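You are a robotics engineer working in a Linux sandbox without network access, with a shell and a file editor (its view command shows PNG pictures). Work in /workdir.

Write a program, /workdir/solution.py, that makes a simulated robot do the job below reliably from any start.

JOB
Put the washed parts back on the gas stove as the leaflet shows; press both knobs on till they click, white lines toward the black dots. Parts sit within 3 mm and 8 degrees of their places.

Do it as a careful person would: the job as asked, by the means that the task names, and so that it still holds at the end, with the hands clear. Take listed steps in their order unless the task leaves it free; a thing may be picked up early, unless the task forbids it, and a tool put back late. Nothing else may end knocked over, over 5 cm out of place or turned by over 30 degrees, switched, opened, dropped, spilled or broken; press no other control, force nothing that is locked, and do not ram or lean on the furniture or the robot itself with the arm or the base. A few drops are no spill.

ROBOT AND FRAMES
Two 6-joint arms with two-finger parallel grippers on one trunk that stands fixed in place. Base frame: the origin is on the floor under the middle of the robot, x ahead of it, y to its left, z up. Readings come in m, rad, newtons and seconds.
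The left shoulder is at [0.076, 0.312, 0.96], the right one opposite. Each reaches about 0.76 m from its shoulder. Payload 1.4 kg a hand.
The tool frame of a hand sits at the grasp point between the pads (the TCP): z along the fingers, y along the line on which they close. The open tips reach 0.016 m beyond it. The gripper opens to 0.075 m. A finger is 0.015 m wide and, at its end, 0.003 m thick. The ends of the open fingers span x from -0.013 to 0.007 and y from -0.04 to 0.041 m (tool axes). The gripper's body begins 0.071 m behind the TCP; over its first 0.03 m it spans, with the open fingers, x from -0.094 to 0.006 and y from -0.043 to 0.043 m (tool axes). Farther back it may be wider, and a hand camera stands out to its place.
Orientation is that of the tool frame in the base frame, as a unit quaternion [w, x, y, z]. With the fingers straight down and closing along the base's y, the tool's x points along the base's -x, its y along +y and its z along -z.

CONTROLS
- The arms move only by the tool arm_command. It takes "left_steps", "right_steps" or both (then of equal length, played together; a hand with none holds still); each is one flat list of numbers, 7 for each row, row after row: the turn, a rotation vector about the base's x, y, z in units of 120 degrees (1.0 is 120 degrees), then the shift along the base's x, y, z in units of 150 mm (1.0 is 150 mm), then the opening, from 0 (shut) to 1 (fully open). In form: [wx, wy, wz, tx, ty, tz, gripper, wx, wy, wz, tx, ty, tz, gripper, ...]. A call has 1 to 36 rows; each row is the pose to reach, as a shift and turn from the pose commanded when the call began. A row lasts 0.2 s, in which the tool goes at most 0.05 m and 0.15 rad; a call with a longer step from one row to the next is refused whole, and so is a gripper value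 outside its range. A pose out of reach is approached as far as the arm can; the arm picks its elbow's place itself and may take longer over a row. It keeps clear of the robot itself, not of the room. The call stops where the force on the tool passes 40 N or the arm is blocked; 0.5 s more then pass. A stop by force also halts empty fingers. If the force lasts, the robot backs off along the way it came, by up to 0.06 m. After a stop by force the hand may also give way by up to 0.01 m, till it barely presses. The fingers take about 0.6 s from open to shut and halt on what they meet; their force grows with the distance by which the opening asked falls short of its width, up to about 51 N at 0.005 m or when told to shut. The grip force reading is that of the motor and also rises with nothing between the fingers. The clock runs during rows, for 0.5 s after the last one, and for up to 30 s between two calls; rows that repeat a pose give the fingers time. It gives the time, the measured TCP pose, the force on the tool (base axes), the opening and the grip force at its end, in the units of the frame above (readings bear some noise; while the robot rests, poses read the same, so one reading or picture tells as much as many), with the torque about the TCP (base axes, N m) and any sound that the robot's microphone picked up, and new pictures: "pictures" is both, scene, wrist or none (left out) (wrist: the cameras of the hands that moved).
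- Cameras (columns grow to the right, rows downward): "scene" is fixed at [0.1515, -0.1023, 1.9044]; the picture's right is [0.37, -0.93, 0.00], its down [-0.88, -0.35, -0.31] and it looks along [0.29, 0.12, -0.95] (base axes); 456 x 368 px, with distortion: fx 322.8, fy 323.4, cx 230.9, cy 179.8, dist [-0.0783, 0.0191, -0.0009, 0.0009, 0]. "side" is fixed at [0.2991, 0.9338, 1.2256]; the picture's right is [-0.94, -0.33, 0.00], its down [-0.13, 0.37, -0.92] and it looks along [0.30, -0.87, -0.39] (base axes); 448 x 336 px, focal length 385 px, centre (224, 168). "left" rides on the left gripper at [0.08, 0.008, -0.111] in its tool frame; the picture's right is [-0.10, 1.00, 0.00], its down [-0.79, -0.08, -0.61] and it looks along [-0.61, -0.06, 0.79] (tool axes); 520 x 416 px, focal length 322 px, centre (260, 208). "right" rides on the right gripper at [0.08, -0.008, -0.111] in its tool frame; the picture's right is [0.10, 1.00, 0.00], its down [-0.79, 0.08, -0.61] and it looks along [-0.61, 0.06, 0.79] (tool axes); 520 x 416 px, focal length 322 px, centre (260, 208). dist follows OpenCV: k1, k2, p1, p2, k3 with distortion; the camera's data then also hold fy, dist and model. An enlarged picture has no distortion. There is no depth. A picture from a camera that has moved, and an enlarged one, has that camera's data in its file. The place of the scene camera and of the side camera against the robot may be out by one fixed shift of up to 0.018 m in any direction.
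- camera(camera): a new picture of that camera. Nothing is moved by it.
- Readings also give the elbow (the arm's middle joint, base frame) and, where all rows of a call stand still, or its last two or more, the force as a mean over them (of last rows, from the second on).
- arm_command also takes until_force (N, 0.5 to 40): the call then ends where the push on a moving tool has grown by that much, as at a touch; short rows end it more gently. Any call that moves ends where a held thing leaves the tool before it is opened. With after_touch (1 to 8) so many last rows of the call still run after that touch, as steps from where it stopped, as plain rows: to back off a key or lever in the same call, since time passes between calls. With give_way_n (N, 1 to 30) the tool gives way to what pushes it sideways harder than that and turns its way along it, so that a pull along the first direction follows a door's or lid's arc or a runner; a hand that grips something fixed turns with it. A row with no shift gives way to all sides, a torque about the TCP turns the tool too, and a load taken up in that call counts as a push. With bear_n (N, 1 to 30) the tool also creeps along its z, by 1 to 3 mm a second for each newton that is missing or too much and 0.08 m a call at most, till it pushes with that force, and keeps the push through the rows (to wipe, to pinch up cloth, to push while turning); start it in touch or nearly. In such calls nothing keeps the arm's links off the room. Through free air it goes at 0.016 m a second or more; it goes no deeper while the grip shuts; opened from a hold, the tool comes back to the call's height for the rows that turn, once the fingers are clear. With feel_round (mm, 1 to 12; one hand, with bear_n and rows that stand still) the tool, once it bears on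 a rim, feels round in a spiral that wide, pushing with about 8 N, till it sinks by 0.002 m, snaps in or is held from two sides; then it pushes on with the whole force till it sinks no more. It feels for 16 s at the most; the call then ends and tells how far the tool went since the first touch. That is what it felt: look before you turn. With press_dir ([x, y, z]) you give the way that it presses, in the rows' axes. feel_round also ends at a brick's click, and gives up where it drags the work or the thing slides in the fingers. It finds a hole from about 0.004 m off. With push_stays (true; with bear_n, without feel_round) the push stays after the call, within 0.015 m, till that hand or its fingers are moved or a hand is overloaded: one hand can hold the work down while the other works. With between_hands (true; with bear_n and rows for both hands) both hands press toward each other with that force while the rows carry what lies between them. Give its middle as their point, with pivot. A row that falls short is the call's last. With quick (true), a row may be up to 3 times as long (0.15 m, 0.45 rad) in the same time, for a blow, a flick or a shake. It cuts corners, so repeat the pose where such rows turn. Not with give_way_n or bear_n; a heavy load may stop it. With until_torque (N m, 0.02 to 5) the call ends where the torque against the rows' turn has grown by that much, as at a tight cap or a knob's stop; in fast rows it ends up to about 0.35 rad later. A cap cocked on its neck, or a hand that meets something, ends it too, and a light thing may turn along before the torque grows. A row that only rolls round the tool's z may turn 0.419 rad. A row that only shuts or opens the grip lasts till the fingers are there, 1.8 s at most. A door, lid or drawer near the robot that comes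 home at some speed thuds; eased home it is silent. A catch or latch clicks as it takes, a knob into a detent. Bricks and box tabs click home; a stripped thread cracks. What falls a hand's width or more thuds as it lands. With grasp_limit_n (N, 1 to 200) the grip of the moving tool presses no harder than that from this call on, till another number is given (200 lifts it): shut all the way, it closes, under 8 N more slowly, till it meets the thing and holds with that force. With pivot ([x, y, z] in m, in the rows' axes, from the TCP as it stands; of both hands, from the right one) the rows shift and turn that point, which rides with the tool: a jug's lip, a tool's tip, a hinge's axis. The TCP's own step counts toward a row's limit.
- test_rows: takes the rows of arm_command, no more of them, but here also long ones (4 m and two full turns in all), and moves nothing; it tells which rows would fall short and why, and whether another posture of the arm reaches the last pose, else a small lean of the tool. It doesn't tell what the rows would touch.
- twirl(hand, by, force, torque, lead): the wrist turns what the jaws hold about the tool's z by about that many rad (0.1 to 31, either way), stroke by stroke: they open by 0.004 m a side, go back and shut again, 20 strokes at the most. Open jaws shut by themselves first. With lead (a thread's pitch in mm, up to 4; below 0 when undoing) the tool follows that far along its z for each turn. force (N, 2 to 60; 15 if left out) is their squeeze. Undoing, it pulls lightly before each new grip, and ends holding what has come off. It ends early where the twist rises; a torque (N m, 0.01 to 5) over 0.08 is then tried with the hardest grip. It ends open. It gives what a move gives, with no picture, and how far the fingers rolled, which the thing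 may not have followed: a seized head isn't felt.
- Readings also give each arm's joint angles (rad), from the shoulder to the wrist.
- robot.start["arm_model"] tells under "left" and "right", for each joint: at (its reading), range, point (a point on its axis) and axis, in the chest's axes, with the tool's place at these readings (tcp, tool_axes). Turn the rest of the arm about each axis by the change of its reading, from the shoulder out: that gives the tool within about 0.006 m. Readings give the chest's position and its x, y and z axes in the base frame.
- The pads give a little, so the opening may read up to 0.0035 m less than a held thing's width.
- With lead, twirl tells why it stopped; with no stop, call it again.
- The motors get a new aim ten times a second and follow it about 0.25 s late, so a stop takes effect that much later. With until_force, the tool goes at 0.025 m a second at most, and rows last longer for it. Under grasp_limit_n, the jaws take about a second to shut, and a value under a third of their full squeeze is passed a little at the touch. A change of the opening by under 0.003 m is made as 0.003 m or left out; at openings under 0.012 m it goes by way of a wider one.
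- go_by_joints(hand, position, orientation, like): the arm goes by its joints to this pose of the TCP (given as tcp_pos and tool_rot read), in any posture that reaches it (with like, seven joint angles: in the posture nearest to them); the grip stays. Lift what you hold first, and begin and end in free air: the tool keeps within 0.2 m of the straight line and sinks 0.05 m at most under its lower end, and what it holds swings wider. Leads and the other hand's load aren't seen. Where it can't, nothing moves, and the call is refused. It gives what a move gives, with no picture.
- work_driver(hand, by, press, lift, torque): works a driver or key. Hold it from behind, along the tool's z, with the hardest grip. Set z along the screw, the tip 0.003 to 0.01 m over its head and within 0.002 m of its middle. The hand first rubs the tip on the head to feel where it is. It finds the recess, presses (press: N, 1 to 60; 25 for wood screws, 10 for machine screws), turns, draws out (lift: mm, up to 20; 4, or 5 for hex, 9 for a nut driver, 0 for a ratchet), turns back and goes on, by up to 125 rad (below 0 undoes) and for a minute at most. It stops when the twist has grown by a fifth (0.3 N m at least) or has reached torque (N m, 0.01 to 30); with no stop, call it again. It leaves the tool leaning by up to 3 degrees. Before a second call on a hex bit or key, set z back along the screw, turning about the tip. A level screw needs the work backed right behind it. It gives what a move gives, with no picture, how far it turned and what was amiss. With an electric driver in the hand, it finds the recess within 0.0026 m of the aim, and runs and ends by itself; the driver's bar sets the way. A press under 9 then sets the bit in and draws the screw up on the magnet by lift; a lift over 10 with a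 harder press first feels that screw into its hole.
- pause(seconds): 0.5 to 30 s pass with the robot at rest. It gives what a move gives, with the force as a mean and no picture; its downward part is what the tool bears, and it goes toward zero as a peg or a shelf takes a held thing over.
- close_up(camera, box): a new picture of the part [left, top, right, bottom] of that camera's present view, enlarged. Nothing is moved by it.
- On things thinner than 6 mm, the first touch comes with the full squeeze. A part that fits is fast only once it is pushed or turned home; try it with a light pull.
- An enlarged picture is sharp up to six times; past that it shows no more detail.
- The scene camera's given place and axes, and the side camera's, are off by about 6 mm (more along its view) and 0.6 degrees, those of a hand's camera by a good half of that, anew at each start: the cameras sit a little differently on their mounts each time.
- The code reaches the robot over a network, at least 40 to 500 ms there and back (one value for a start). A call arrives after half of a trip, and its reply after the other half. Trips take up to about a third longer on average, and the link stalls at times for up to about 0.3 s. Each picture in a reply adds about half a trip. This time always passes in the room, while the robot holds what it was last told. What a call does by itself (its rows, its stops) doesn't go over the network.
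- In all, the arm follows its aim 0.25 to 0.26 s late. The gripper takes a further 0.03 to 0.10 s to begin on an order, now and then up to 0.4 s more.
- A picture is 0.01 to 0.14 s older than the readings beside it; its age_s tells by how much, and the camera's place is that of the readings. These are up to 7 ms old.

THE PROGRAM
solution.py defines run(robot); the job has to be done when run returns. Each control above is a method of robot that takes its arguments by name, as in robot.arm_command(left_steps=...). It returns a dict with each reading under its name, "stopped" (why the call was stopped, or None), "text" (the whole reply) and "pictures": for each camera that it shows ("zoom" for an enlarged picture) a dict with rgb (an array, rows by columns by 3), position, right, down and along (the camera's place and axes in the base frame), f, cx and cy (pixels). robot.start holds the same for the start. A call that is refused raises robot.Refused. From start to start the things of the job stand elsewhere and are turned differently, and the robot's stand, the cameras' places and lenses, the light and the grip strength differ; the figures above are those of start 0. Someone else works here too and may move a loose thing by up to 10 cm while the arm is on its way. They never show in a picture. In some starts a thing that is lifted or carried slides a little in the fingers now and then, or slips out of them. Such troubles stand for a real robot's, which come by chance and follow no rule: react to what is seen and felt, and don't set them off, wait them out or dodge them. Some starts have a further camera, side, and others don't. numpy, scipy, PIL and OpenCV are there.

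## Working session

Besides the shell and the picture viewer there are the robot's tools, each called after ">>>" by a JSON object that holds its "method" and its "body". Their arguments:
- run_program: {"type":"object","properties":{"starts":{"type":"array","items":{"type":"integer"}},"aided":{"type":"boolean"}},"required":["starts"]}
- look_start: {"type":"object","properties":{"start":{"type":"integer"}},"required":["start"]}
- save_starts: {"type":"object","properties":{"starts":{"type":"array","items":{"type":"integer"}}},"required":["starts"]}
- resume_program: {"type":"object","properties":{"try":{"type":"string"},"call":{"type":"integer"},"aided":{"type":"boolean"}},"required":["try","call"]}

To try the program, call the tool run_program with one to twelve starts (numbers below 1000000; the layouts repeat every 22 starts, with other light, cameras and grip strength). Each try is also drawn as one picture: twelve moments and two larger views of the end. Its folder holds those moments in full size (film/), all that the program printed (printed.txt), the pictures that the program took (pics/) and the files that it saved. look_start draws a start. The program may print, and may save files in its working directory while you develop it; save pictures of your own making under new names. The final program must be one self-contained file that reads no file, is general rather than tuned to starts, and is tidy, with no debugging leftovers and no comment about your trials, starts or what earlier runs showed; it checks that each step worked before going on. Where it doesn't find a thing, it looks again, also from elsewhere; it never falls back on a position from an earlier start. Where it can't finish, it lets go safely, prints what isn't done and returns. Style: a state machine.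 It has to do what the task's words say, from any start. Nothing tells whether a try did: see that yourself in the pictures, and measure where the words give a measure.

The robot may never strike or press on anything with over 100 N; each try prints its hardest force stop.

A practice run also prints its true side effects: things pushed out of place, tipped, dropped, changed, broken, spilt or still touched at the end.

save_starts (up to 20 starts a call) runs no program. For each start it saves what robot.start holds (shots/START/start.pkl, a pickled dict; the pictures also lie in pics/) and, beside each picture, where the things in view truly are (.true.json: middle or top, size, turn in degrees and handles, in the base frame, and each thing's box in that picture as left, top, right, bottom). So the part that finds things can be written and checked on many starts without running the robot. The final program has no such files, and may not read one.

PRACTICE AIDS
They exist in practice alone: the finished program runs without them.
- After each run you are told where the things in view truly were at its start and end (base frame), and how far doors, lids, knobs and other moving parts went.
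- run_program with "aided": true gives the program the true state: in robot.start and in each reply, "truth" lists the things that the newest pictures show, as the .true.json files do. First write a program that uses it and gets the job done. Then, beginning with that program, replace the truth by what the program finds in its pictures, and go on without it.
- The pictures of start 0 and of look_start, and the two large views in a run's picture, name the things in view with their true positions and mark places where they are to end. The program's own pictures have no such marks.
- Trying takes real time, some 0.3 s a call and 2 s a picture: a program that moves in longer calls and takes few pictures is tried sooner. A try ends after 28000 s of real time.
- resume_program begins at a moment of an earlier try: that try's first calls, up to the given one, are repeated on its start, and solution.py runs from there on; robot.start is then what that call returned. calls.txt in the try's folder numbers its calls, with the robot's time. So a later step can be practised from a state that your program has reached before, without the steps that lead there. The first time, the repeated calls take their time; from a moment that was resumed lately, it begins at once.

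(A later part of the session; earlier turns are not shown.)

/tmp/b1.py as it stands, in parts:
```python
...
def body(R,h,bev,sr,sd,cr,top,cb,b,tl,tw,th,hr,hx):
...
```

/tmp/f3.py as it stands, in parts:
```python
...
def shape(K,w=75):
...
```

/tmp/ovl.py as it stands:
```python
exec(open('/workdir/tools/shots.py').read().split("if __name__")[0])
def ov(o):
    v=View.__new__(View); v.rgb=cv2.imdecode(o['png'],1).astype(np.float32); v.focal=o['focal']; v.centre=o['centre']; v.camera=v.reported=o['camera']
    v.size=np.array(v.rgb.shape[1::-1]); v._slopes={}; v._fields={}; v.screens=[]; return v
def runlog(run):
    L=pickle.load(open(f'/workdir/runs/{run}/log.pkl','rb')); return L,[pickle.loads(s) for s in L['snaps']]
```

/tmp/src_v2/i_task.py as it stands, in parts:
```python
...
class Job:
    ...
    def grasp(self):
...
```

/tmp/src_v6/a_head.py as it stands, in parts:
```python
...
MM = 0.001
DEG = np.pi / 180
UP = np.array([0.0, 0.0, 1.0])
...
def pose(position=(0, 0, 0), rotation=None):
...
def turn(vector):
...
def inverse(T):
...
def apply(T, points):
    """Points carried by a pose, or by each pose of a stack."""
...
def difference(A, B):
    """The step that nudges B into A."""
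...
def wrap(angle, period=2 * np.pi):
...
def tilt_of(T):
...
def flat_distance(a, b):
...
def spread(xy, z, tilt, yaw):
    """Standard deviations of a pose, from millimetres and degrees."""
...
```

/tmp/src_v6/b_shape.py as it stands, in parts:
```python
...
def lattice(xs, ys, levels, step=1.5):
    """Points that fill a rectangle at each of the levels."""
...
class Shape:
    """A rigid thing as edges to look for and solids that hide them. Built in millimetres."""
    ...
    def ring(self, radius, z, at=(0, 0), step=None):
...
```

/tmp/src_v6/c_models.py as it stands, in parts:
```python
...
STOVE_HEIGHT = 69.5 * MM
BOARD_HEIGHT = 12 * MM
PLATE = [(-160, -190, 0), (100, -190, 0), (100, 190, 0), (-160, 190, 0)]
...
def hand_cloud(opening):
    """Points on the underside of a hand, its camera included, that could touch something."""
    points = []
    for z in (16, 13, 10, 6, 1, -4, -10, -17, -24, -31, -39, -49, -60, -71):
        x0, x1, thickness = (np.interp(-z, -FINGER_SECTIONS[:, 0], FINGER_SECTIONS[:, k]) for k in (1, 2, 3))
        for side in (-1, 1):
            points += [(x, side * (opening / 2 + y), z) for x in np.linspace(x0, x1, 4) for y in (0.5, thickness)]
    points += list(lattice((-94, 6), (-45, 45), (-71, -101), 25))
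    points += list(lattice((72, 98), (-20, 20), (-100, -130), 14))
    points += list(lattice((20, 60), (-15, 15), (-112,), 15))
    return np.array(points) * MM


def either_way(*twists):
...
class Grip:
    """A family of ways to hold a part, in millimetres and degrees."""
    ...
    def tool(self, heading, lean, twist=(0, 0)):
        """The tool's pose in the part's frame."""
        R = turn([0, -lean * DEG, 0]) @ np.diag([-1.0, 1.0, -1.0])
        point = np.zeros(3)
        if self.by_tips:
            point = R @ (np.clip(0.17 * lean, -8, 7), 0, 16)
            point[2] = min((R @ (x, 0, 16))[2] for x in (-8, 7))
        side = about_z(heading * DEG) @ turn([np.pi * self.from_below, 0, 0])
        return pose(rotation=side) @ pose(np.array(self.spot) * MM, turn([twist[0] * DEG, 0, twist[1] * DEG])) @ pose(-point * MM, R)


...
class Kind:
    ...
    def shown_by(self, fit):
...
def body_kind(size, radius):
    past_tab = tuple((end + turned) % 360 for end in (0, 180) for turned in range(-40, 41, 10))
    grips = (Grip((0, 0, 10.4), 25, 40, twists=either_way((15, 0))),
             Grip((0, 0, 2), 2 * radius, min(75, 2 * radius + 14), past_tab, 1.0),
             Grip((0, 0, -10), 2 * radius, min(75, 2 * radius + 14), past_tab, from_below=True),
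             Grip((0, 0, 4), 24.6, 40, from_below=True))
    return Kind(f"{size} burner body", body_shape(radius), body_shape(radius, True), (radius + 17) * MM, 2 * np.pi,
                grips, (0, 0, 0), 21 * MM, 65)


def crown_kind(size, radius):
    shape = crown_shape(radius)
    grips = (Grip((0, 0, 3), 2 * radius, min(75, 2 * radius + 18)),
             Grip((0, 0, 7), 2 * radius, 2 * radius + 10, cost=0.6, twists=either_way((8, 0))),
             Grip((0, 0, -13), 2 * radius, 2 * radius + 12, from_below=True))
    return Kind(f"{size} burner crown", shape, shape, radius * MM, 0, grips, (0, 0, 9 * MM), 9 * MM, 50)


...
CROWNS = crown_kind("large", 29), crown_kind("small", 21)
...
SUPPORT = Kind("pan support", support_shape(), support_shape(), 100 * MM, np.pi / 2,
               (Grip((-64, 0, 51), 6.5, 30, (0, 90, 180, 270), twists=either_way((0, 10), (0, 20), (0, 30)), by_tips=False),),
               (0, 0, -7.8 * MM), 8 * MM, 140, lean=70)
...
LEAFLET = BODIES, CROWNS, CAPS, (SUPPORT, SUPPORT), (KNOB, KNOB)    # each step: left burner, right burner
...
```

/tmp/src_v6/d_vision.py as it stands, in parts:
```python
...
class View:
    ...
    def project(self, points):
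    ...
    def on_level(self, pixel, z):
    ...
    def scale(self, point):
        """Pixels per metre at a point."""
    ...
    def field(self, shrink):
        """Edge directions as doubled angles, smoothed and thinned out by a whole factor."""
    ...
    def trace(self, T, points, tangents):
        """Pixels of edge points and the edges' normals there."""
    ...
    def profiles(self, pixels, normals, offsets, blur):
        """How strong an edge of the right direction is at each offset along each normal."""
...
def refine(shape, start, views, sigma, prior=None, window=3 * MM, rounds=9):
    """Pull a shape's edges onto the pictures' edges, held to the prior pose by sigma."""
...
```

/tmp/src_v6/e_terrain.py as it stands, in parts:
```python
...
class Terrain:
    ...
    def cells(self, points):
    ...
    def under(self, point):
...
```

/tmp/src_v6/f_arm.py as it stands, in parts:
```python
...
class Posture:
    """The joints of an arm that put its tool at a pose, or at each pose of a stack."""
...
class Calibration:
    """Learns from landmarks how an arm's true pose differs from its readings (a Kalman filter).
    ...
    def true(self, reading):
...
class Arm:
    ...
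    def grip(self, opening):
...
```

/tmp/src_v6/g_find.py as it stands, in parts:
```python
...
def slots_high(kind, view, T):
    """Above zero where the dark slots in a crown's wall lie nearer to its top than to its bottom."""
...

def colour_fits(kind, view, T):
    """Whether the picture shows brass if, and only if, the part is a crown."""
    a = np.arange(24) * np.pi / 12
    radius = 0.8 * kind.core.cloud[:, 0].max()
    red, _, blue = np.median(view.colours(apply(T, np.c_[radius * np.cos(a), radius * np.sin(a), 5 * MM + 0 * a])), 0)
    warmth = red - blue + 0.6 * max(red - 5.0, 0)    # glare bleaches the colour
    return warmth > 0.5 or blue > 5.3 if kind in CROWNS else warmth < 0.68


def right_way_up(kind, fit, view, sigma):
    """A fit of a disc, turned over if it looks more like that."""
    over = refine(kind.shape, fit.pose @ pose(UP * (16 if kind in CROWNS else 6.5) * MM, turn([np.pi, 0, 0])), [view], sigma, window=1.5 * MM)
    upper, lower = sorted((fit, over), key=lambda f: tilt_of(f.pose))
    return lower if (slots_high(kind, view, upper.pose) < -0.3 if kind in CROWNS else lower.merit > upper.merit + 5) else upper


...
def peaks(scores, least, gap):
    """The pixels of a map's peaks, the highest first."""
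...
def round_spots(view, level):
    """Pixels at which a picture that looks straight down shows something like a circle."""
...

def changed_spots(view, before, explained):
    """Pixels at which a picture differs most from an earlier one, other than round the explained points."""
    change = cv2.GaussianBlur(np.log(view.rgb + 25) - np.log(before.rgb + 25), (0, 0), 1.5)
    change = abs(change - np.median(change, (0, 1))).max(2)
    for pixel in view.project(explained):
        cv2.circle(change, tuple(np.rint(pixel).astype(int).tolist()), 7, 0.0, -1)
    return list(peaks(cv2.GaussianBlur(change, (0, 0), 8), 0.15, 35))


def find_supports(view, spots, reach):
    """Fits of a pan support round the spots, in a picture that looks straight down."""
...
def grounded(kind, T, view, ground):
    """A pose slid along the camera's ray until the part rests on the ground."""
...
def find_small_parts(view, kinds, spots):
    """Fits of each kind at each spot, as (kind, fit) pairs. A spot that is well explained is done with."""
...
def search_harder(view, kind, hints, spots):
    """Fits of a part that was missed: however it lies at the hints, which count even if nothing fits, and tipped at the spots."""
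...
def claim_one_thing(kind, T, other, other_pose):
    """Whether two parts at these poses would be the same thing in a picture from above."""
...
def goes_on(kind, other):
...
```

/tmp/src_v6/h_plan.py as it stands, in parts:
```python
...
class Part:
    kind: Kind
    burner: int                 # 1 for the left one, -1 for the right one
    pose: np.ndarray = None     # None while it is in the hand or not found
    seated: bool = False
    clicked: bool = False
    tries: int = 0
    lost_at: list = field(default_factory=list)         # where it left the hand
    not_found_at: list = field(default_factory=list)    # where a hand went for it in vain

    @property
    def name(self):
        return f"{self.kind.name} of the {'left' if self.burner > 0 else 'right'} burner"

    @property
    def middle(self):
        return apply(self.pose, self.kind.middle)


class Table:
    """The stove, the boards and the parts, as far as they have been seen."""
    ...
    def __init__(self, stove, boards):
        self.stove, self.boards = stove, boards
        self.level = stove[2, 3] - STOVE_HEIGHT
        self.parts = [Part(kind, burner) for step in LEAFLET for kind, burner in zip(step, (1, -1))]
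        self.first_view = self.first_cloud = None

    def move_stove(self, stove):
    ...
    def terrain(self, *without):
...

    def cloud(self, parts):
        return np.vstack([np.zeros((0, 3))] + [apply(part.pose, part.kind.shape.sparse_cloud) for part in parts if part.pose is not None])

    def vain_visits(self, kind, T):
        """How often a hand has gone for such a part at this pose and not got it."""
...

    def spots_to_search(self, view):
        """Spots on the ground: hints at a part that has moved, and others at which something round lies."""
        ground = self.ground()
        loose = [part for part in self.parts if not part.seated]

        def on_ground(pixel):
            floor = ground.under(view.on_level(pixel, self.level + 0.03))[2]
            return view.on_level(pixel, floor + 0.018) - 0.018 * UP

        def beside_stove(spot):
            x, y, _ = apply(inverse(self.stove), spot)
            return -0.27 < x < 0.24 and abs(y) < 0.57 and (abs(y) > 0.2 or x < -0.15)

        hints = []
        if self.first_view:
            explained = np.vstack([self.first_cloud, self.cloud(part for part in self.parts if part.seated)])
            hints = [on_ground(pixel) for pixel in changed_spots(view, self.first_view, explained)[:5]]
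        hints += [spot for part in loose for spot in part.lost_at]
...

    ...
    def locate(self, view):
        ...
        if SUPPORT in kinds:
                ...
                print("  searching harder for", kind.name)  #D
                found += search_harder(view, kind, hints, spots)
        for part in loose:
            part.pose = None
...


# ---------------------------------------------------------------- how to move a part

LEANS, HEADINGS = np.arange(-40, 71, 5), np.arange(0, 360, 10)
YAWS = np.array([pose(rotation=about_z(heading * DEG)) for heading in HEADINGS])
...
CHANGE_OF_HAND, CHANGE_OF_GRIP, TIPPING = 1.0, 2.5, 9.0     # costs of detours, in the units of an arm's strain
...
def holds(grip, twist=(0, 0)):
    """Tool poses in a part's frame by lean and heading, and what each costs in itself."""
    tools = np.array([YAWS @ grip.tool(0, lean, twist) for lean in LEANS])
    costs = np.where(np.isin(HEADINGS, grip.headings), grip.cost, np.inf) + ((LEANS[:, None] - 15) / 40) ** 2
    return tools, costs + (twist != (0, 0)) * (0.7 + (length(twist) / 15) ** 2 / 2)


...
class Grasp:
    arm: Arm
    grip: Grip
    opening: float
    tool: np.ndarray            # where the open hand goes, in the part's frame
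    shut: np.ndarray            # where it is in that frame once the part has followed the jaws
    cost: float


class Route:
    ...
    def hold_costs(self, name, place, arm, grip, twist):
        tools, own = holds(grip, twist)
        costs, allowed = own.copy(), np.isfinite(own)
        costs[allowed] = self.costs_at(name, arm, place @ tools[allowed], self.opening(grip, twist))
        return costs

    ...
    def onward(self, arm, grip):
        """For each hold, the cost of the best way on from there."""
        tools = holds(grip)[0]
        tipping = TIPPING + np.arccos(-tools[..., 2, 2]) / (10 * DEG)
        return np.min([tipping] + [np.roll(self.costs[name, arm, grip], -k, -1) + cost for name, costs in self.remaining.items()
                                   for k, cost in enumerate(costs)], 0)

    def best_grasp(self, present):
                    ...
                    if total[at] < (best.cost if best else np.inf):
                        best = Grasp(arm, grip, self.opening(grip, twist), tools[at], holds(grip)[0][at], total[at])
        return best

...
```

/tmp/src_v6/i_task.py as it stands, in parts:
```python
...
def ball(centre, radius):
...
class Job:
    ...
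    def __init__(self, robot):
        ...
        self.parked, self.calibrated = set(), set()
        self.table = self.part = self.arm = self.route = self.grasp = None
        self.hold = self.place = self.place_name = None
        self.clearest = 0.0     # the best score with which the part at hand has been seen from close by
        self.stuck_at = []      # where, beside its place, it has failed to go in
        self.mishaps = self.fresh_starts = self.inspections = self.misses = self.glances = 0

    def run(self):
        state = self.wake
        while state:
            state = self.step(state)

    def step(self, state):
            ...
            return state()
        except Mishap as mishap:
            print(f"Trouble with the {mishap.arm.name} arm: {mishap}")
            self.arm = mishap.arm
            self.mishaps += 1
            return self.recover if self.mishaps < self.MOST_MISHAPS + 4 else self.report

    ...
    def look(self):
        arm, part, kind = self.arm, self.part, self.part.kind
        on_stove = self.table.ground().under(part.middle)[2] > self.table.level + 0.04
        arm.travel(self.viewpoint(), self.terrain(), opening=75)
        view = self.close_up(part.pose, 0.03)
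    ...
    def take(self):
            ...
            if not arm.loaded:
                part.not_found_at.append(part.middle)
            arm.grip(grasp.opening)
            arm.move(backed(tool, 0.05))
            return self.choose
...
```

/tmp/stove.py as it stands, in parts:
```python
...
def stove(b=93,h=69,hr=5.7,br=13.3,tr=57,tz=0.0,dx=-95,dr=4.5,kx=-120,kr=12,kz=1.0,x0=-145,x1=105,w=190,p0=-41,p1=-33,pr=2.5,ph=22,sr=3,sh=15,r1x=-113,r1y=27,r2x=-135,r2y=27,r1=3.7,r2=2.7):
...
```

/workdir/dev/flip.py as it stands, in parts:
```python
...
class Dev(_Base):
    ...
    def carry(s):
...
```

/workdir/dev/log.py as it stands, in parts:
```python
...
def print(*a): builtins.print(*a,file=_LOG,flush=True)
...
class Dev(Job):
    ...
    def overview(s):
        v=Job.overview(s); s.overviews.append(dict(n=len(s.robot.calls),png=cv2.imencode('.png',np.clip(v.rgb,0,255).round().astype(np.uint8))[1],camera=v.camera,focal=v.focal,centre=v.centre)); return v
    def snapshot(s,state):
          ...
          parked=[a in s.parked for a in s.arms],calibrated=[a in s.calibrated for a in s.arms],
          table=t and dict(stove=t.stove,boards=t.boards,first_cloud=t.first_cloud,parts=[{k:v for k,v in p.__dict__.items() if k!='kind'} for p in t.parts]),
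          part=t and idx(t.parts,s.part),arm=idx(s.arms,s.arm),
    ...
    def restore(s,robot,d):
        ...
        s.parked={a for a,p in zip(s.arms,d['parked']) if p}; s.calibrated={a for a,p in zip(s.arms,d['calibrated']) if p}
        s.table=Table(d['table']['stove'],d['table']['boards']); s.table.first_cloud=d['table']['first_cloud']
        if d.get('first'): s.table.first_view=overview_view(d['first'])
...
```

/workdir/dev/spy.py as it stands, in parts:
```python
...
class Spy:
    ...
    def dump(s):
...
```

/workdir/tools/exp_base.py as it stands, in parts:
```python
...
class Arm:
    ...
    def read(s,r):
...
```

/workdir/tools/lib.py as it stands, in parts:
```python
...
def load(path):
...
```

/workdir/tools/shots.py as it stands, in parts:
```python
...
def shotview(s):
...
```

View /workdir/view/m.png

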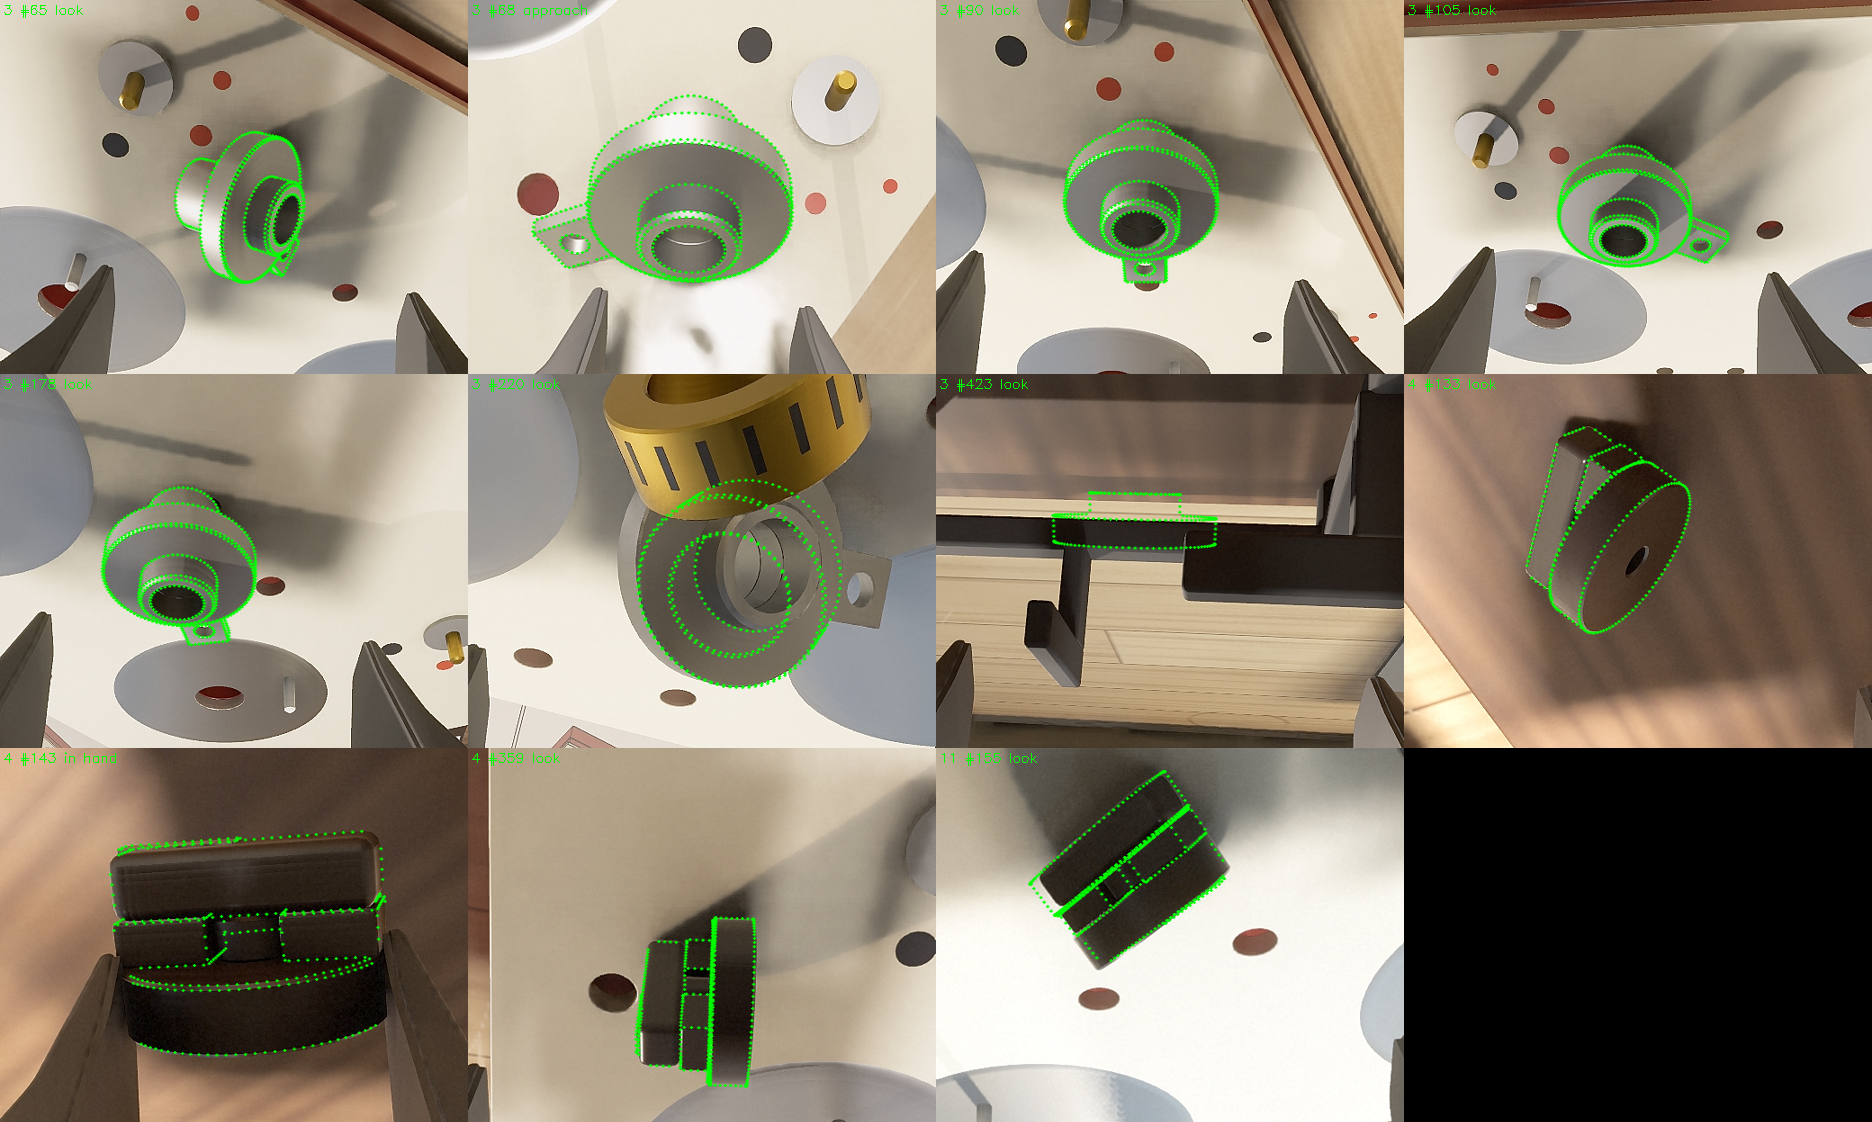

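```bash
cd /workdir && cat > /tmp/a.py <<'E'
import glob,re,collections
C=collections.Counter()
for f in sorted(glob.glob('runs/01[5-7]_*/log.txt')+glob.glob('runs/02*/log.txt')):
    L=open(f).read().split('\n'); part=None
    st=[(i,l) for i,l in enumerate(L) if l.startswith(('#','=='))]
    for j,(i,l) in enumerate(st):
        if l.startswith('=='): part=l[3:].split(' of ')[0].replace('large ','').replace('small ','')
        m=re.match(r'#\d+ approach (g\d) .* tw(\d+)',l)
        if m and st[j+1][1].endswith('take'): C[part,m[1],int(m[2]),st[j+2][1].split()[1]]+=1
for k in sorted(C): print(k,C[k])
E
python /tmp/a.py; cat > /tmp/b.py <<'E'
exec(open('/tmp/ovl.py').read())
for run,n in(('021_start4',198),('021_start5',375),('021_start11',227),('021_start4',87),('021_start4',115),('021_start11',199),('021_start10',228),('021_start1',79)):
    L,sn=runlog(run); s=[x for x in sn if x['n']>=n and x['state']=='align'][0]; a=s['arms'][s['arm']]; cal=Calibration(a['base']); cal.__dict__.update(a['cal'])
    d=s['table']; tb=Table(d['stove'],d['boards'])
    for p,x in zip(tb.parts,d['parts']): p.__dict__.update(x)
    tool=cal.true(a['reading']); P=Posture(a['base'],a['reading']); H=hand_cloud(round(a['width'])); W=apply(tool,H); ter=tb.terrain()
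    h=W[:,2]-ter.heights[ter.cells(W)]; k=np.argmin(h)
    print(run,s['n'],'tcp',tool[:3,3].round(3),'pitch/side/roll',np.round(np.array([P.pitch,P.side,P.roll])/DEG),'place tilt',round(tilt_of(s['rest']['place'])/DEG),'lowest',(H[k]/MM).round(),round(h[k]/MM),'wrist',P.wrist.round(3),'F',a['force'],'level',round(tb.level,3))
E
python /tmp/b.py
```

```text
('burner body', 'g0', 0, 'carry') 127
('burner body', 'g0', 0, 'choose') 1
('burner body', 'g0', 0, 'recover') 2
('burner body', 'g0', 15, 'choose') 7
('burner body', 'g3', 0, 'carry') 1
('burner cap', 'g0', 0, 'carry') 111
('burner cap', 'g0', 0, 'choose') 1
('burner cap', 'g1', 0, 'carry') 21
('burner crown', 'g0', 0, 'carry') 35
('burner crown', 'g1', 0, 'carry') 91
('burner crown', 'g1', 0, 'choose') 1
('burner crown', 'g1', 8, 'recover') 1
('burner crown', 'g2', 0, 'carry') 1
('gas knob', 'g0', 0, 'carry') 53
('gas knob', 'g0', 15, 'carry') 3
('gas knob', 'g0', 30, 'carry') 4
('gas knob', 'g0', 30, 'choose') 1
('gas knob', 'g1', 0, 'carry') 52
('gas knob', 'g1', 0, 'choose') 1
('gas knob', 'g1', 12, 'carry') 1
('gas knob', 'g2', 0, 'carry') 5
('gas knob', 'g3', 0, 'carry') 1
('gas knob', 'g4', 0, 'carry') 13
('pan support', 'g0', 0, 'carry') 95
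('pan support', 'g0', 20, 'carry') 3
021_start4 198 tcp [0.541 0.174 0.811] pitch/side/roll [ -6. -50. -73.] place tilt 63 lowest [-94.  45. -71.] 19 wrist [0.546 0.359 0.873] F [-5.4 -1.5  7.4] level 0.751
021_start5 375 tcp [ 0.515 -0.113  0.873] pitch/side/roll [-2. 50. 75.] place tilt 67 lowest [-94. -45. -71.] 15 wrist [ 0.532 -0.275  0.933] F [0.1 0.5 1.7] level 0.761
021_start11 228 tcp [ 0.496 -0.104  0.858] pitch/side/roll [-6. 48. 71.] place tilt 63 lowest [-94. -45. -71.] 14 wrist [ 0.54  -0.264  0.928] F [-5.4  0.4  0. ] level 0.748
021_start4 88 tcp [0.538 0.181 0.805] pitch/side/roll [ 15. -40. -83.] place tilt 74 lowest [-8. 20. 16.] 17 wrist [0.507 0.34  0.892] F [-5.9 -1.2  0.9] level 0.751
021_start4 115 tcp [0.539 0.179 0.806] pitch/side/roll [ 15. -39. -82.] place tilt 74 lowest [-8. 20. 16.] 18 wrist [0.505 0.344 0.893] F [-1.4  0.   2. ] level 0.751
021_start11 200 tcp [ 0.483 -0.074  0.86 ] pitch/side/roll [ 19. -37. -88.] place tilt 75 lowest [-8. 20. 16.] 18 wrist [ 0.376 -0.01   0.95 ] F [ 4.1  3.2 -1.8] level 0.748
021_start10 228 tcp [ 0.485 -0.099  0.867] pitch/side/roll [  7. -52. -75.] place tilt 76 lowest [-25.  36.  -4.] 20 wrist [0.38  0.029 0.93 ] F [-3.8 -4.3  1.5] level 0.752
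021_start1 80 tcp [0.548 0.197 0.891] pitch/side/roll [ -5. -61. -62.] place tilt 48 lowest [-10.  16.  13.] 34 wrist [0.534 0.357 0.907] F [ 3.1  1.4 -0.3] level 0.768
```

```bash
cd /workdir && cat tools/replan.py tools/shots.py; cat /tmp/loc2.out | awk '{bad=0; for(i=3;i<=12;i++) if($i!="-" && ($i+0>5||$i=="N")) bad=1; if(bad||/harder/) print}'; wc -l < /tmp/loc2.out; pgrep -f loc2
```

```text
"""usage: replan.py RUNDIR...: plan each part again from the pose at which it was first seen from close by"""
exec(open('/workdir/tools/dev.py').read())
def short(k): w=k.name.split(); return w[0][0]+w[-1][:3]
for d in sys.argv[1:]:
    snaps=[pickle.loads(s) for s in pickle.load(open(d+'/log.pkl','rb'))['snaps']]; row=[]; done=set()
    for sn in snaps:
        if sn['state']!='plan' or sn['part'] in done: continue
        done.add(sn['part']); arms=[]
        for x in sn['arms']:
            a=Arm.__new__(Arm); a.name=x['name']; a.base=x['base']; a.sign=x['sign']; a.calibration=Calibration(a.base); a.calibration.__dict__.update(x['cal']); arms.append(a)
        tb=Table(sn['table']['stove'],sn['table']['boards'])
        for p,x in zip(tb.parts,sn['table']['parts']): p.__dict__.update(x)
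        p=tb.parts[sn['part']]; txt=short(p.kind)
        for leg in range(3):
            r=Route(tb,arms,p); g=r.best_grasp(None)
            if g is None: txt+=' NONE'; break
            pl=r.best_place(g,g.shut,('seat','rest'))
            txt+=f" {g.arm.name[0].upper()}{p.kind.grips.index(g.grip)}:{np.arccos(-g.shut[2,2])/DEG:.0f}"
            p.pose=pl[1]
            if pl[0]=='seat': break
        row.append(txt)
    print(d.split('start')[1],'|'.join(row),flush=True)
exec(open('/workdir/tools/dev.py').read())
def shotview(s):
    v=View.__new__(View); v.rgb=cv2.imdecode(s['jpg'],1); v.focal=s['focal']; v.centre=s['centre']; v.camera=s['camera']; v.reported=s['reported']
    v.size=np.array(v.rgb.shape[1::-1]); v._slopes={}; v._fields={}; v.screens=[(hand_screen(round(s['width'])),s['tool'],1.5*MM)]; return v
def shots(run): return pickle.load(open(f'/workdir/runs/{run}/log.pkl','rb'))['shots']
if __name__=='__main__':
    ims=[];labs=[]
    run=sys.argv[1]; lo,hi=int(sys.argv[2]),int(sys.argv[3]); sc=float(sys.argv[4]) if len(sys.argv)>4 else 0.6
    for s in shots(run):
        if lo<=s['n']<=hi:
            v=shotview(s); items=[(KINDS[s['kind']].shape,s['pose'])] if s['pose'] is not None and s['kind'] else [(STOVE,s['stove'])]
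            ims.append(draw(v,items,sc,1.3)); labs.append(f"{s['n']} {s['what']}")
    mont(ims,min(len(ims),int(1900/(520*sc))),labels=labs)
015_start0 383 - - - - - - - - 0 7  17s
017_start35 64 19 0 2 0 0 0 0 0 0 0 harder 245s
017_start36 13 152 0 0 0 0 0 0 0 0 0 harder 231s
50
```

```bash
cd /workdir && cat > /tmp/cap.py <<'E'
exec(open('/tmp/ovl.py').read())
def ring_strength(view,T,radius,z):
    s=Shape(1.0); s.ring(radius,z)
    px,n=view.trace(T,s.points,s.tangents)
    return view.profiles(px,n,np.linspace(-1,1,9)*1.2*MM*view.scale(T[:3,3]),1.6).max(1)
rows=[]
for d in sorted(glob.glob('/workdir/runs/01[67]_start*')+glob.glob('/workdir/runs/02[01]_start*')):
    run=d.split('/')[-1]; L=pickle.load(open(d+'/log.pkl','rb')); txt=open(d+'/log.txt').read()
    import re
    m=re.search(r'#(\d+) carry.*\nFLIP \w+ burner cap',txt); flip=int(m[1]) if m else 1e9
    for s in L['shots']:
        if s['kind'] and 'cap' in s['kind'] and s['what'] in('look','approach','second look','placed') and not(run=='021_start3' and s['n']>flip):
            v=shotview(s); k=KINDS[s['kind']]; T=s['pose']
            if refine(k.shape,T,[v],spread(1,1,1,1),rounds=1,window=MM).score<0.45: continue
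            over=T@pose(UP*6.5*MM,turn([np.pi,0,0]))
            a=ring_strength(v,over,11.5,-5.8); c=[ring_strength(v,over,r,-5.8) for r in(6,8.5)]
            rows.append((s['n']>flip,s['what'],np.mean(a),np.percentile(a,60),np.mean(c),np.percentile(c,60),run,s['n']))
pickle.dump(rows,open('/tmp/cap.pkl','wb'))
for what in('look','approach','placed'):
  for f in(False,True):
    R=[r for r in rows if r[0]==f and r[1]==what]; A=np.array([r[2:6] for r in R])
    print(what,f,len(R),'mean',np.percentile(A[:,0],[0,5,50,95,100]).round(2),'p60',np.percentile(A[:,1],[0,5,50,95,100]).round(2),'diff60',np.percentile(A[:,1]-A[:,3],[0,5,50,95,100]).round(2))
E
python /tmp/cap.py
```

```text
Traceback (most recent call last):
  File "/tmp/cap.py", line 17, in <module>
    rows.append((s['n']>flip,s['what'],np.mean(a),np.percentile(a,60),np.mean(c),np.percentile(c,60),run,s['n']))
                                                                      ~~~~~~~^^^
ValueError: setting an array element with a sequence. The requested array has an inhomogeneous shape after 1 dimensions. The detected shape was (2,) + inhomogeneous part.
```

```bash
cd /workdir && sed -i 's/c=\[ring_strength(v,over,r,-5.8) for r in(6,8.5)\]/c=np.concatenate([ring_strength(v,over,r,-5.8) for r in(6,8.5)])/' /tmp/cap.py && python /tmp/cap.py
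```

```text
look False 86 mean [0.11 0.15 0.28 1.41 6.14] p60 [0.   0.   0.3  0.56 1.19] diff60 [-0.74 -0.14  0.01  0.27  0.88]
look True 27 mean [ 2.97  3.12  8.66 17.   17.65] p60 [ 2.66  3.01  9.74 18.71 20.86] diff60 [ 2.42  2.72  9.04 18.15 20.43]
approach False 83 mean [0.12 0.41 1.66 3.85 4.93] p60 [0.11 0.39 0.91 1.95 6.61] diff60 [-7.32 -0.35  0.14  0.94  2.11]
approach True 27 mean [ 2.77  4.27 10.79 15.58 15.99] p60 [ 2.72  4.3  13.81 17.09 17.84] diff60 [ 0.97  1.54 13.39 15.93 17.04]
placed False 71 mean [0.4  0.76 2.13 5.22 6.18] p60 [0.49 0.57 1.03 1.7  2.23] diff60 [-1.11 -0.14  0.14  0.87  1.31]
placed True 26 mean [ 5.72  6.09 11.29 17.3  17.96] p60 [ 4.54  4.83 14.14 18.5  18.97] diff60 [ 3.14  3.71 13.67 17.78 18.21]
```

```bash
cd /workdir && cat > /tmp/cap.py <<'E'
exec(open('/tmp/ovl.py').read())
import re
def arc(view,T,radius,z,half):
    eye=apply(inverse(T),view.eye); a=np.arctan2(eye[1],eye[0])+np.linspace(-half,half,50)
    px,n=view.trace(T,np.c_[radius*np.cos(a),radius*np.sin(a),z+0*a]*MM,np.c_[-np.sin(a),np.cos(a),0*a])
    return np.median(view.profiles(px,n,np.linspace(-1,1,9)*1.2*MM*view.scale(T[:3,3]),1.6).max(1))
rows=[]
for d in sorted(glob.glob('/workdir/runs/01[567]_start*')+glob.glob('/workdir/runs/02[01]_start*')):
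    run=d.split('/')[-1]; L=pickle.load(open(d+'/log.pkl','rb')); txt=open(d+'/log.txt').read()
    m=re.search(r'#(\d+) carry.*\nFLIP \w+ burner cap',txt); flip=int(m[1]) if m else 1e9
    for s in L['shots']:
        if s['kind'] and 'cap' in s['kind'] and s['what'] in('look','approach','second look','placed') and not(run=='021_start3' and s['n']>flip):
            v=shotview(s); k=KINDS[s['kind']]; T=s['pose']
            if refine(k.shape,T,[v],spread(1,1,1,1),rounds=1,window=MM).score<0.45: continue
            over=T@pose(UP*6.5*MM,turn([np.pi,0,0]))
            rows.append((s['n']>flip,s['what'],[arc(v,over,11.5,-5.8,1.5),arc(v,over,11.9,0,1.5),arc(v,over,11.5,-5.8,2.2),arc(v,over,7,0,1.5)],run,s['n']))
for what in('look','approach','placed'):
  for f in(False,True):
    R=[r for r in rows if r[0]==f and r[1]==what]; A=np.array([r[2] for r in R])
    print(what,f,len(R),*[np.percentile(A[:,k],[0,5,50] if f else [50,95,100]).round(2) for k in range(3)])
E
python /tmp/cap.py
```

```text
look False 114 [0.1  0.39 0.78] [0.   0.45 0.71] [0.07 0.31 0.43]
look True 27 [ 3.71  5.38 11.01] [1.58 4.   5.52] [3.82 3.87 9.12]
approach False 108 [0.35 0.83 5.99] [0.37 1.16 7.64] [0.38 0.82 4.92]
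approach True 27 [ 3.3   4.69 13.52] [0.81 1.9  3.43] [ 3.55  4.45 10.31]
placed False 95 [0.47 0.81 1.35] [0.68 1.   2.4 ] [0.45 0.82 1.41]
placed True 26 [ 7.51  8.74 13.64] [2.08 2.24 3.64] [6.73 7.33 9.97]
```

```bash
cd /workdir && python - <<'E'
def sub(f,a,b,n=1):
    s=open(f).read(); assert s.count(a)==n,(f,a,s.count(a)); open(f,'w').write(s.replace(a,b))
c='src/c_models.py'
sub(c,"21 * MM, 65)","21 * MM, 52)")
sub(c,"9 * MM, 50)","9 * MM, 42)")
sub(c,"Grip((0, 0, 10.4), 25, 40, twists=either_way((15, 0))),","Grip((0, 0, 10.4), 25, 40),")
sub(c,"""    points += list(lattice((-94, 6), (-45, 45), (-71, -101), 25))
""","""    body = lattice((-94, 6), (-45, 45), (-71, -86, -101, -125, -150, -175), 15)
    points += list(body[(body[:, 2] == -71) | np.isin(body[:, 0], (-94, 6)) | (abs(body[:, 1]) == 45)])
""")
sub(c,"""            point = R @ (np.clip(0.17 * lean, -8, 7), 0, 16)
""","""            point = R @ (np.clip(0.17 * lean, -8, 7), 0, 16 - 0.2 * max(abs(lean) - 70, 0))
""")
g='src/g_find.py'
sub(g,'''def colour_fits(''','''def spigot_shows(view, T):
    """How clearly the rim of a cap's spigot is seen, were the cap to lie overturned like this."""
    eye = apply(inverse(T), view.eye)
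    a = np.arctan2(eye[1], eye[0]) + np.linspace(-1.5, 1.5, 50)
    pixels, normals = view.trace(T, np.c_[11.5 * np.cos(a), 11.5 * np.sin(a), -5.8 + 0 * a] * MM, np.c_[-np.sin(a), np.cos(a), 0 * a])
    return np.median(view.profiles(pixels, normals, np.linspace(-1.2, 1.2, 9) * MM * view.scale(T[:3, 3]), 1.6).max(1))


def colour_fits(''')
sub(g,'''    return lower if (slots_high(kind, view, upper.pose) < -0.3 if kind in CROWNS else lower.merit > upper.merit + 5) else upper
''','''    if kind in CROWNS:
        return lower if slots_high(kind, view, upper.pose) < -0.3 else upper
    if tilt_of(upper.pose) > 55 * DEG:
        return max(upper, lower, key=lambda f: f.merit)
    return lower if spigot_shows(view, lower.pose) > 2.2 else upper
''')
sub(g,'''def changed_spots(view, before, explained):
    """Pixels at which a picture differs most from an earlier one, other than round the explained points."""
    change = cv2.GaussianBlur(np.log(view.rgb + 25) - np.log(before.rgb + 25), (0, 0), 1.5)
    change = abs(change - np.median(change, (0, 1))).max(2)
    for pixel in view.project(explained):
        cv2.circle(change, tuple(np.rint(pixel).astype(int).tolist()), 7, 0.0, -1)
    return list(peaks(cv2.GaussianBlur(change, (0, 0), 8), 0.15, 35))
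''','''class Change:
    """How a picture from above differs from an earlier one."""

    def __init__(self, view, before):
        ratios = cv2.GaussianBlur(np.log(view.rgb + 25) - np.log(before.rgb + 25), (0, 0), 1.5)
        self.view, self.amounts = view, abs(ratios - np.median(ratios, (0, 1))).max(2)

    def at(self, points):
        return cv2.remap(self.amounts, self.view.project(points).astype(np.float32)[None], None, cv2.INTER_LINEAR).mean() > 0.1

    def spots(self, explained):
        """Pixels at which it differs most, other than round the explained points."""
        amounts = self.amounts.copy()
        for pixel in self.view.project(explained):
            cv2.circle(amounts, tuple(np.rint(pixel).astype(int).tolist()), 7, 0.0, -1)
        return list(peaks(cv2.GaussianBlur(amounts, (0, 0), 8), 0.15, 35))
''')
h='src/h_plan.py'
sub(h,"""    not_found_at: list = field(default_factory=list)    # where a hand went for it in vain
""","""    not_found_at: list = field(default_factory=list)    # where a hand went for it in vain
    failed: list = field(default_factory=list)          # the grips and twists that have not served
""")
sub(h,"""        self.first_view = self.first_cloud = None
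""","""        self.first_view, self.first_seen = None, []
""")
sub(h,"""    def cloud(self, parts):
        return np.vstack([np.zeros((0, 3))] + [apply(part.pose, part.kind.shape.sparse_cloud) for part in parts if part.pose is not None])

""","""    def on_stove(self, point):
        x, y, _ = apply(inverse(self.stove), point) / MM
        return PLATE[0][0] < x < PLATE[2][0] and abs(y) < PLATE[2][1]

""")
s=open(h).read(); a=s.index("    def spots_to_search("); b=s.index("\n\n# ---------------------------------------------------------------- how to move a part")
new='''    def toll(self, kind, T, change):
        """What speaks against a part at this pose: vain visits, and a picture that is as it was with no such part there."""
        known = any(kind is other and claim_one_thing(kind, T, other, its) for other, its in self.first_seen)
        scenery = not known and not change.at(apply(T, kind.shape.sparse_cloud))
        return kind.least_merit * (0.6 * self.vain_visits(kind, T) + (scenery and bool(self.first_seen)))

    def spots_to_search(self, view, change):
        """Spots on the ground: hints at a part that has moved, and others at which something round lies."""
        ground = self.ground()
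        loose = [part for part in self.parts if not part.seated]

        def on_ground(pixel):
            floor = ground.under(view.on_level(pixel, self.level + 0.03))[2]
            return view.on_level(pixel, floor + 0.018) - 0.018 * UP

        def beside_stove(spot):
            x, y, _ = apply(inverse(self.stove), spot)
            return -0.27 < x < 0.24 and abs(y) < 0.57 and (abs(y) > 0.2 or x < -0.15)

        placed = self.first_seen + [(part.kind, part.pose) for part in self.parts if part.seated]
        explained = np.vstack([np.zeros((0, 3))] + [apply(T, kind.shape.sparse_cloud) for kind, T in placed])
        hints = [on_ground(pixel) for pixel in change.spots(explained)[:4]] + [spot for part in loose for spot in part.lost_at]
        former = [ground.under(part.middle) for part in loose if part.pose is not None]
        rounds = [on_ground(pixel) for pixel in round_spots(view, self.level + 0.026)]
        rounds = [spot for spot in rounds if beside_stove(spot) or any(flat_distance(spot, lead) < 0.05 for lead in hints + former)]
        return hints, rounds[:30] + former

    def share_out(self, found, change):
        """The best of the (kind, fit) pairs that claim no thing twice, one at most for each part that is not seated."""
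        chosen, wanted = [], [part.kind for part in self.parts if not part.seated]
        for kind, fit in found:
            fit.toll = self.toll(kind, fit.pose, change)
        for kind, fit in sorted(found, key=lambda pair: -pair[1].credit):
            rivals = [(other, its.pose) for other, its in chosen]
            rivals += [(part.kind, part.pose) for part in self.parts if part.seated and not goes_on(kind, part.kind)]
            if kind in wanted and not any(claim_one_thing(kind, fit.pose, *rival) for rival in rivals):
                wanted.remove(kind)
                chosen.append((kind, fit))
        return chosen

    def locate(self, view):
        """Give each part that is not seated its likeliest pose, from a picture from above."""
        self.first_view = self.first_view or view
        change = Change(view, self.first_view)
        loose = [part for part in self.parts if not part.seated]
        kinds = list(dict.fromkeys(part.kind for part in loose))
        hints, spots = self.spots_to_search(view, change)
        found = find_small_parts(view, [kind for kind in kinds if kind is not SUPPORT], spots + hints)
        if SUPPORT in kinds:
            sides = [apply(self.stove, (0, 0.4 * side, BOARD_HEIGHT / 2 - STOVE_HEIGHT)) for side in (1, -1)]
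            found += find_supports(view, sides, 0.2) + find_supports(view, [self.stove[:3, 3]] if self.first_seen else [], 0.22)
        seen = [kind for kind, fit in self.share_out(found, change) if kind.shown_by(fit) and fit.credit > 1.3 * kind.least_merit]
        for kind in kinds:
            if seen.count(kind) < sum(part.kind is kind for part in loose):
                print("  searching harder for", kind.name)  #D
                found += search_harder(view, kind, hints, [spot for spot in spots if not self.first_seen or change.at(ball(spot, 0.01))
                                                           or not any(part.lost_at for part in loose)])
        chosen = self.share_out(found, change)
        for part in loose:
            part.pose = None
        for kind, fit in sorted(chosen, key=lambda pair: (not self.on_stove(pair[1].pose[:3, 3]), -pair[1].pose[1, 3])):
            part = next(part for part in loose if part.kind is kind and part.pose is None)
            part.pose = grounded(kind, fit.pose, view, self.ground())
            print(f"  found {part.name} s{fit.score:.2f} m{fit.merit:.0f} c{fit.credit:.0f} t{tilt_of(fit.pose)/DEG:.0f}", (difference(part.pose, self.stove)[:3] / MM).round())  #D
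        self.first_seen = self.first_seen or [(part.kind, part.pose) for part in loose if part.pose is not None]
'''
new=new.replace('''                found += search_harder(view, kind, hints, [spot for spot in spots if not self.first_seen or change.at(ball(spot, 0.01))
                                                           or not any(part.lost_at for part in loose)])
''','''                found += search_harder(view, kind, hints, spots)
''')
open(h,'w').write(s[:a]+new+s[b:])
sub(h,"LEANS, HEADINGS = np.arange(-40, 71, 5)","LEANS, HEADINGS = np.arange(-90, 91, 5)")
sub(h,"""    costs = np.where(np.isin(HEADINGS, grip.headings), grip.cost, np.inf) + ((LEANS[:, None] - 15) / 40) ** 2
""","""    leaning = (LEANS / 70) ** 2 if grip.from_below else np.where(abs(LEANS - 15) <= 55, ((LEANS - 15) / 40) ** 2, np.inf)
    costs = np.where(np.isin(HEADINGS, grip.headings), grip.cost, np.inf) + leaning[:, None]
""")
sub(h,"""    grip: Grip
    opening: float
    tool: np.ndarray ""","""    grip: Grip
    twist: tuple
    opening: float
    tool: np.ndarray """)
sub(h,"""        \"\"\"For each hold, the cost of the best way on from there.\"\"\"
        tools = holds(grip)[0]
        tipping = TIPPING + np.arccos(-tools[..., 2, 2]) / (10 * DEG)
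""","""        \"\"\"For each hold, the cost of the best way on from there. The last resort is to let the part tip upright.\"\"\"
        tools = holds(grip)[0]
        upright_at = np.arctan2(-tools[..., 2, 0], -tools[..., 2, 2])
        tipping = TIPPING + np.maximum(abs(wrap(upright_at - 15 * DEG)) - 55 * DEG, 0) / (6 * DEG)
""")
sub(h,"""                tools, own = holds(grip, twist)
                if best is None or""","""                tools, own = holds(grip, twist)
                own = own + self.part.failed.count((grip, twist))
                if best is None or""")
sub(h,"best = Grasp(arm, grip, self.opening","best = Grasp(arm, grip, twist, self.opening")
i='src/i_task.py'
sub(i,"""        on_stove = self.table.ground().under(part.middle)[2] > self.table.level + 0.04
""","""        on_stove = self.table.on_stove(part.middle)
""")
sub(i,"""                part.not_found_at.append(part.middle)
            arm.grip""","""                part.not_found_at.append(part.middle)
            part.failed.append((grasp.grip, grasp.twist))
            arm.grip""")
sub(i,"""        self.glances = 0
        return self.align if self.misses < self.MOST_MISSES else self.carry
""","""        self.glances = 0
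        if self.misses < self.MOST_MISSES:
            return self.align
        self.part.failed.append((self.grasp.grip, self.grasp.twist))
        return self.carry
""")
sub(i,"""        except Mishap as mishap:
            print(f"Trouble with the {mishap.arm.name} arm: {mishap}")
            self.arm = mishap.arm
""","""        except (Mishap, self.robot.Refused, ValueError, cv2.error) as trouble:
            self.arm = getattr(trouble, "arm", self.arm)
            print(f"Trouble with the {self.arm.name} arm: {trouble}")
            print(__import__("traceback").format_exc() * (not isinstance(trouble, Mishap)))  #D
""")
sub(i,"""        self.table = self.part = self.arm = self.route = self.grasp = None
""","""        self.arm = self.arms[0]
        self.table = self.part = self.route = self.grasp = None
""")
l='dev/log.py'
sub(l,"first_cloud=t.first_cloud,parts=[{k:v for k,v in p.__dict__.items() if k!='kind'}","first_seen=[(k.name,T) for k,T in t.first_seen],parts=[{k:v for k,v in p.__dict__.items() if k not in('kind','failed')}")
sub(l,"s.table.first_cloud=d['table']['first_cloud']","s.table.first_seen=[(next(k for st in LEAFLET for k in st if k.name==n),T) for n,T in d['table']['first_seen']]")
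E
cat > /tmp/loc3.py <<'E'
exec(open('/tmp/ovl.py').read())
import builtins
def replay(run,ns):
    L,sn=runlog(run); first=ov(L['overviews'][0]); d0=[x for x in sn if x['table']][0]['table']
    for o in L['overviews'][1:]:
        view=ov(o); before=[x for x in sn if x['n']<o['n']][-1]; after=[x for x in sn if x['n']>=o['n']][0]
        if before['state']!='survey' or ns and not any(0<n-o['n']<8 for n in ns): continue
        d=before['table']; tb=Table(d['stove'],d['boards'])
        for p,x in zip(tb.parts,d['parts']): p.__dict__.update(x)
        tb.first_view=first; tb.first_seen=[(p.kind,x['pose']) for p,x in zip(tb.parts,d0['parts'])]
        out=[]; globals()['print']=lambda *a: out.append(' '.join(map(str,a))); t=time.time(); tb.locate(view); globals()['print']=builtins.print
        k=tb.parts[before['part']].kind.name
        print(run,o['n'],'harder'*any('harder' in x for x in out),[x.split('burner ')[-1] for x in out if 'found '+k in x],f'{time.time()-t:.0f}s',flush=True)
for a in sys.argv[1:]: r,*n=a.split(':'); replay(r,list(map(int,n)))
E
(python /tmp/loc3.py 021_start3:384 021_start4:62:319 021_start5:68 > /tmp/o1 2>&1 &  python /tmp/loc3.py 021_start11:98 021_start3:65 021_start0:67 020_start36 > /tmp/o2 2>&1; wait); cat /tmp/o1 /tmp/o2
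```

```text
021_start3 381 harder ['s0.52 m35 c27 t42 [ -89. -209.  -55.]'] 17s
021_start4 59 harder ['s0.67 m63 c54 t130 [-81. 274. -38.]', 's0.59 m69 c68 t5 [-179. -306.  -55.]'] 61s
021_start4 316 harder ['s0.00 m30 c30 t0 [ -90. -138.   -0.]'] 58s
021_start5 64 harder ['s0.62 m51 c46 t153 [-118.   18.   25.]', 's0.60 m81 c75 t29 [  74. -239.  -61.]'] 61s
021_start11 95 harder ['s0.50 m43 c36 t143 [-123.   22.   28.]', 's0.71 m86 c83 t11 [-201. -109.  -66.]'] 65s
021_start3 61 harder ['s0.47 m70 c60 t58 [-107.  -45.   21.]'] 47s
021_start0 64  ['s0.53 m120 c112 t46 [-54. 472. -43.]'] 26s
020_start36 308  ['s0.92 m83 c79 t18 [-224. -369.  -60.]'] 34s
020_start36 381  ['s0.66 m645 c645 t1 [ 19. 299. -57.]', 's0.69 m680 c679 t5 [ 124. -380.  -65.]'] 35s
```

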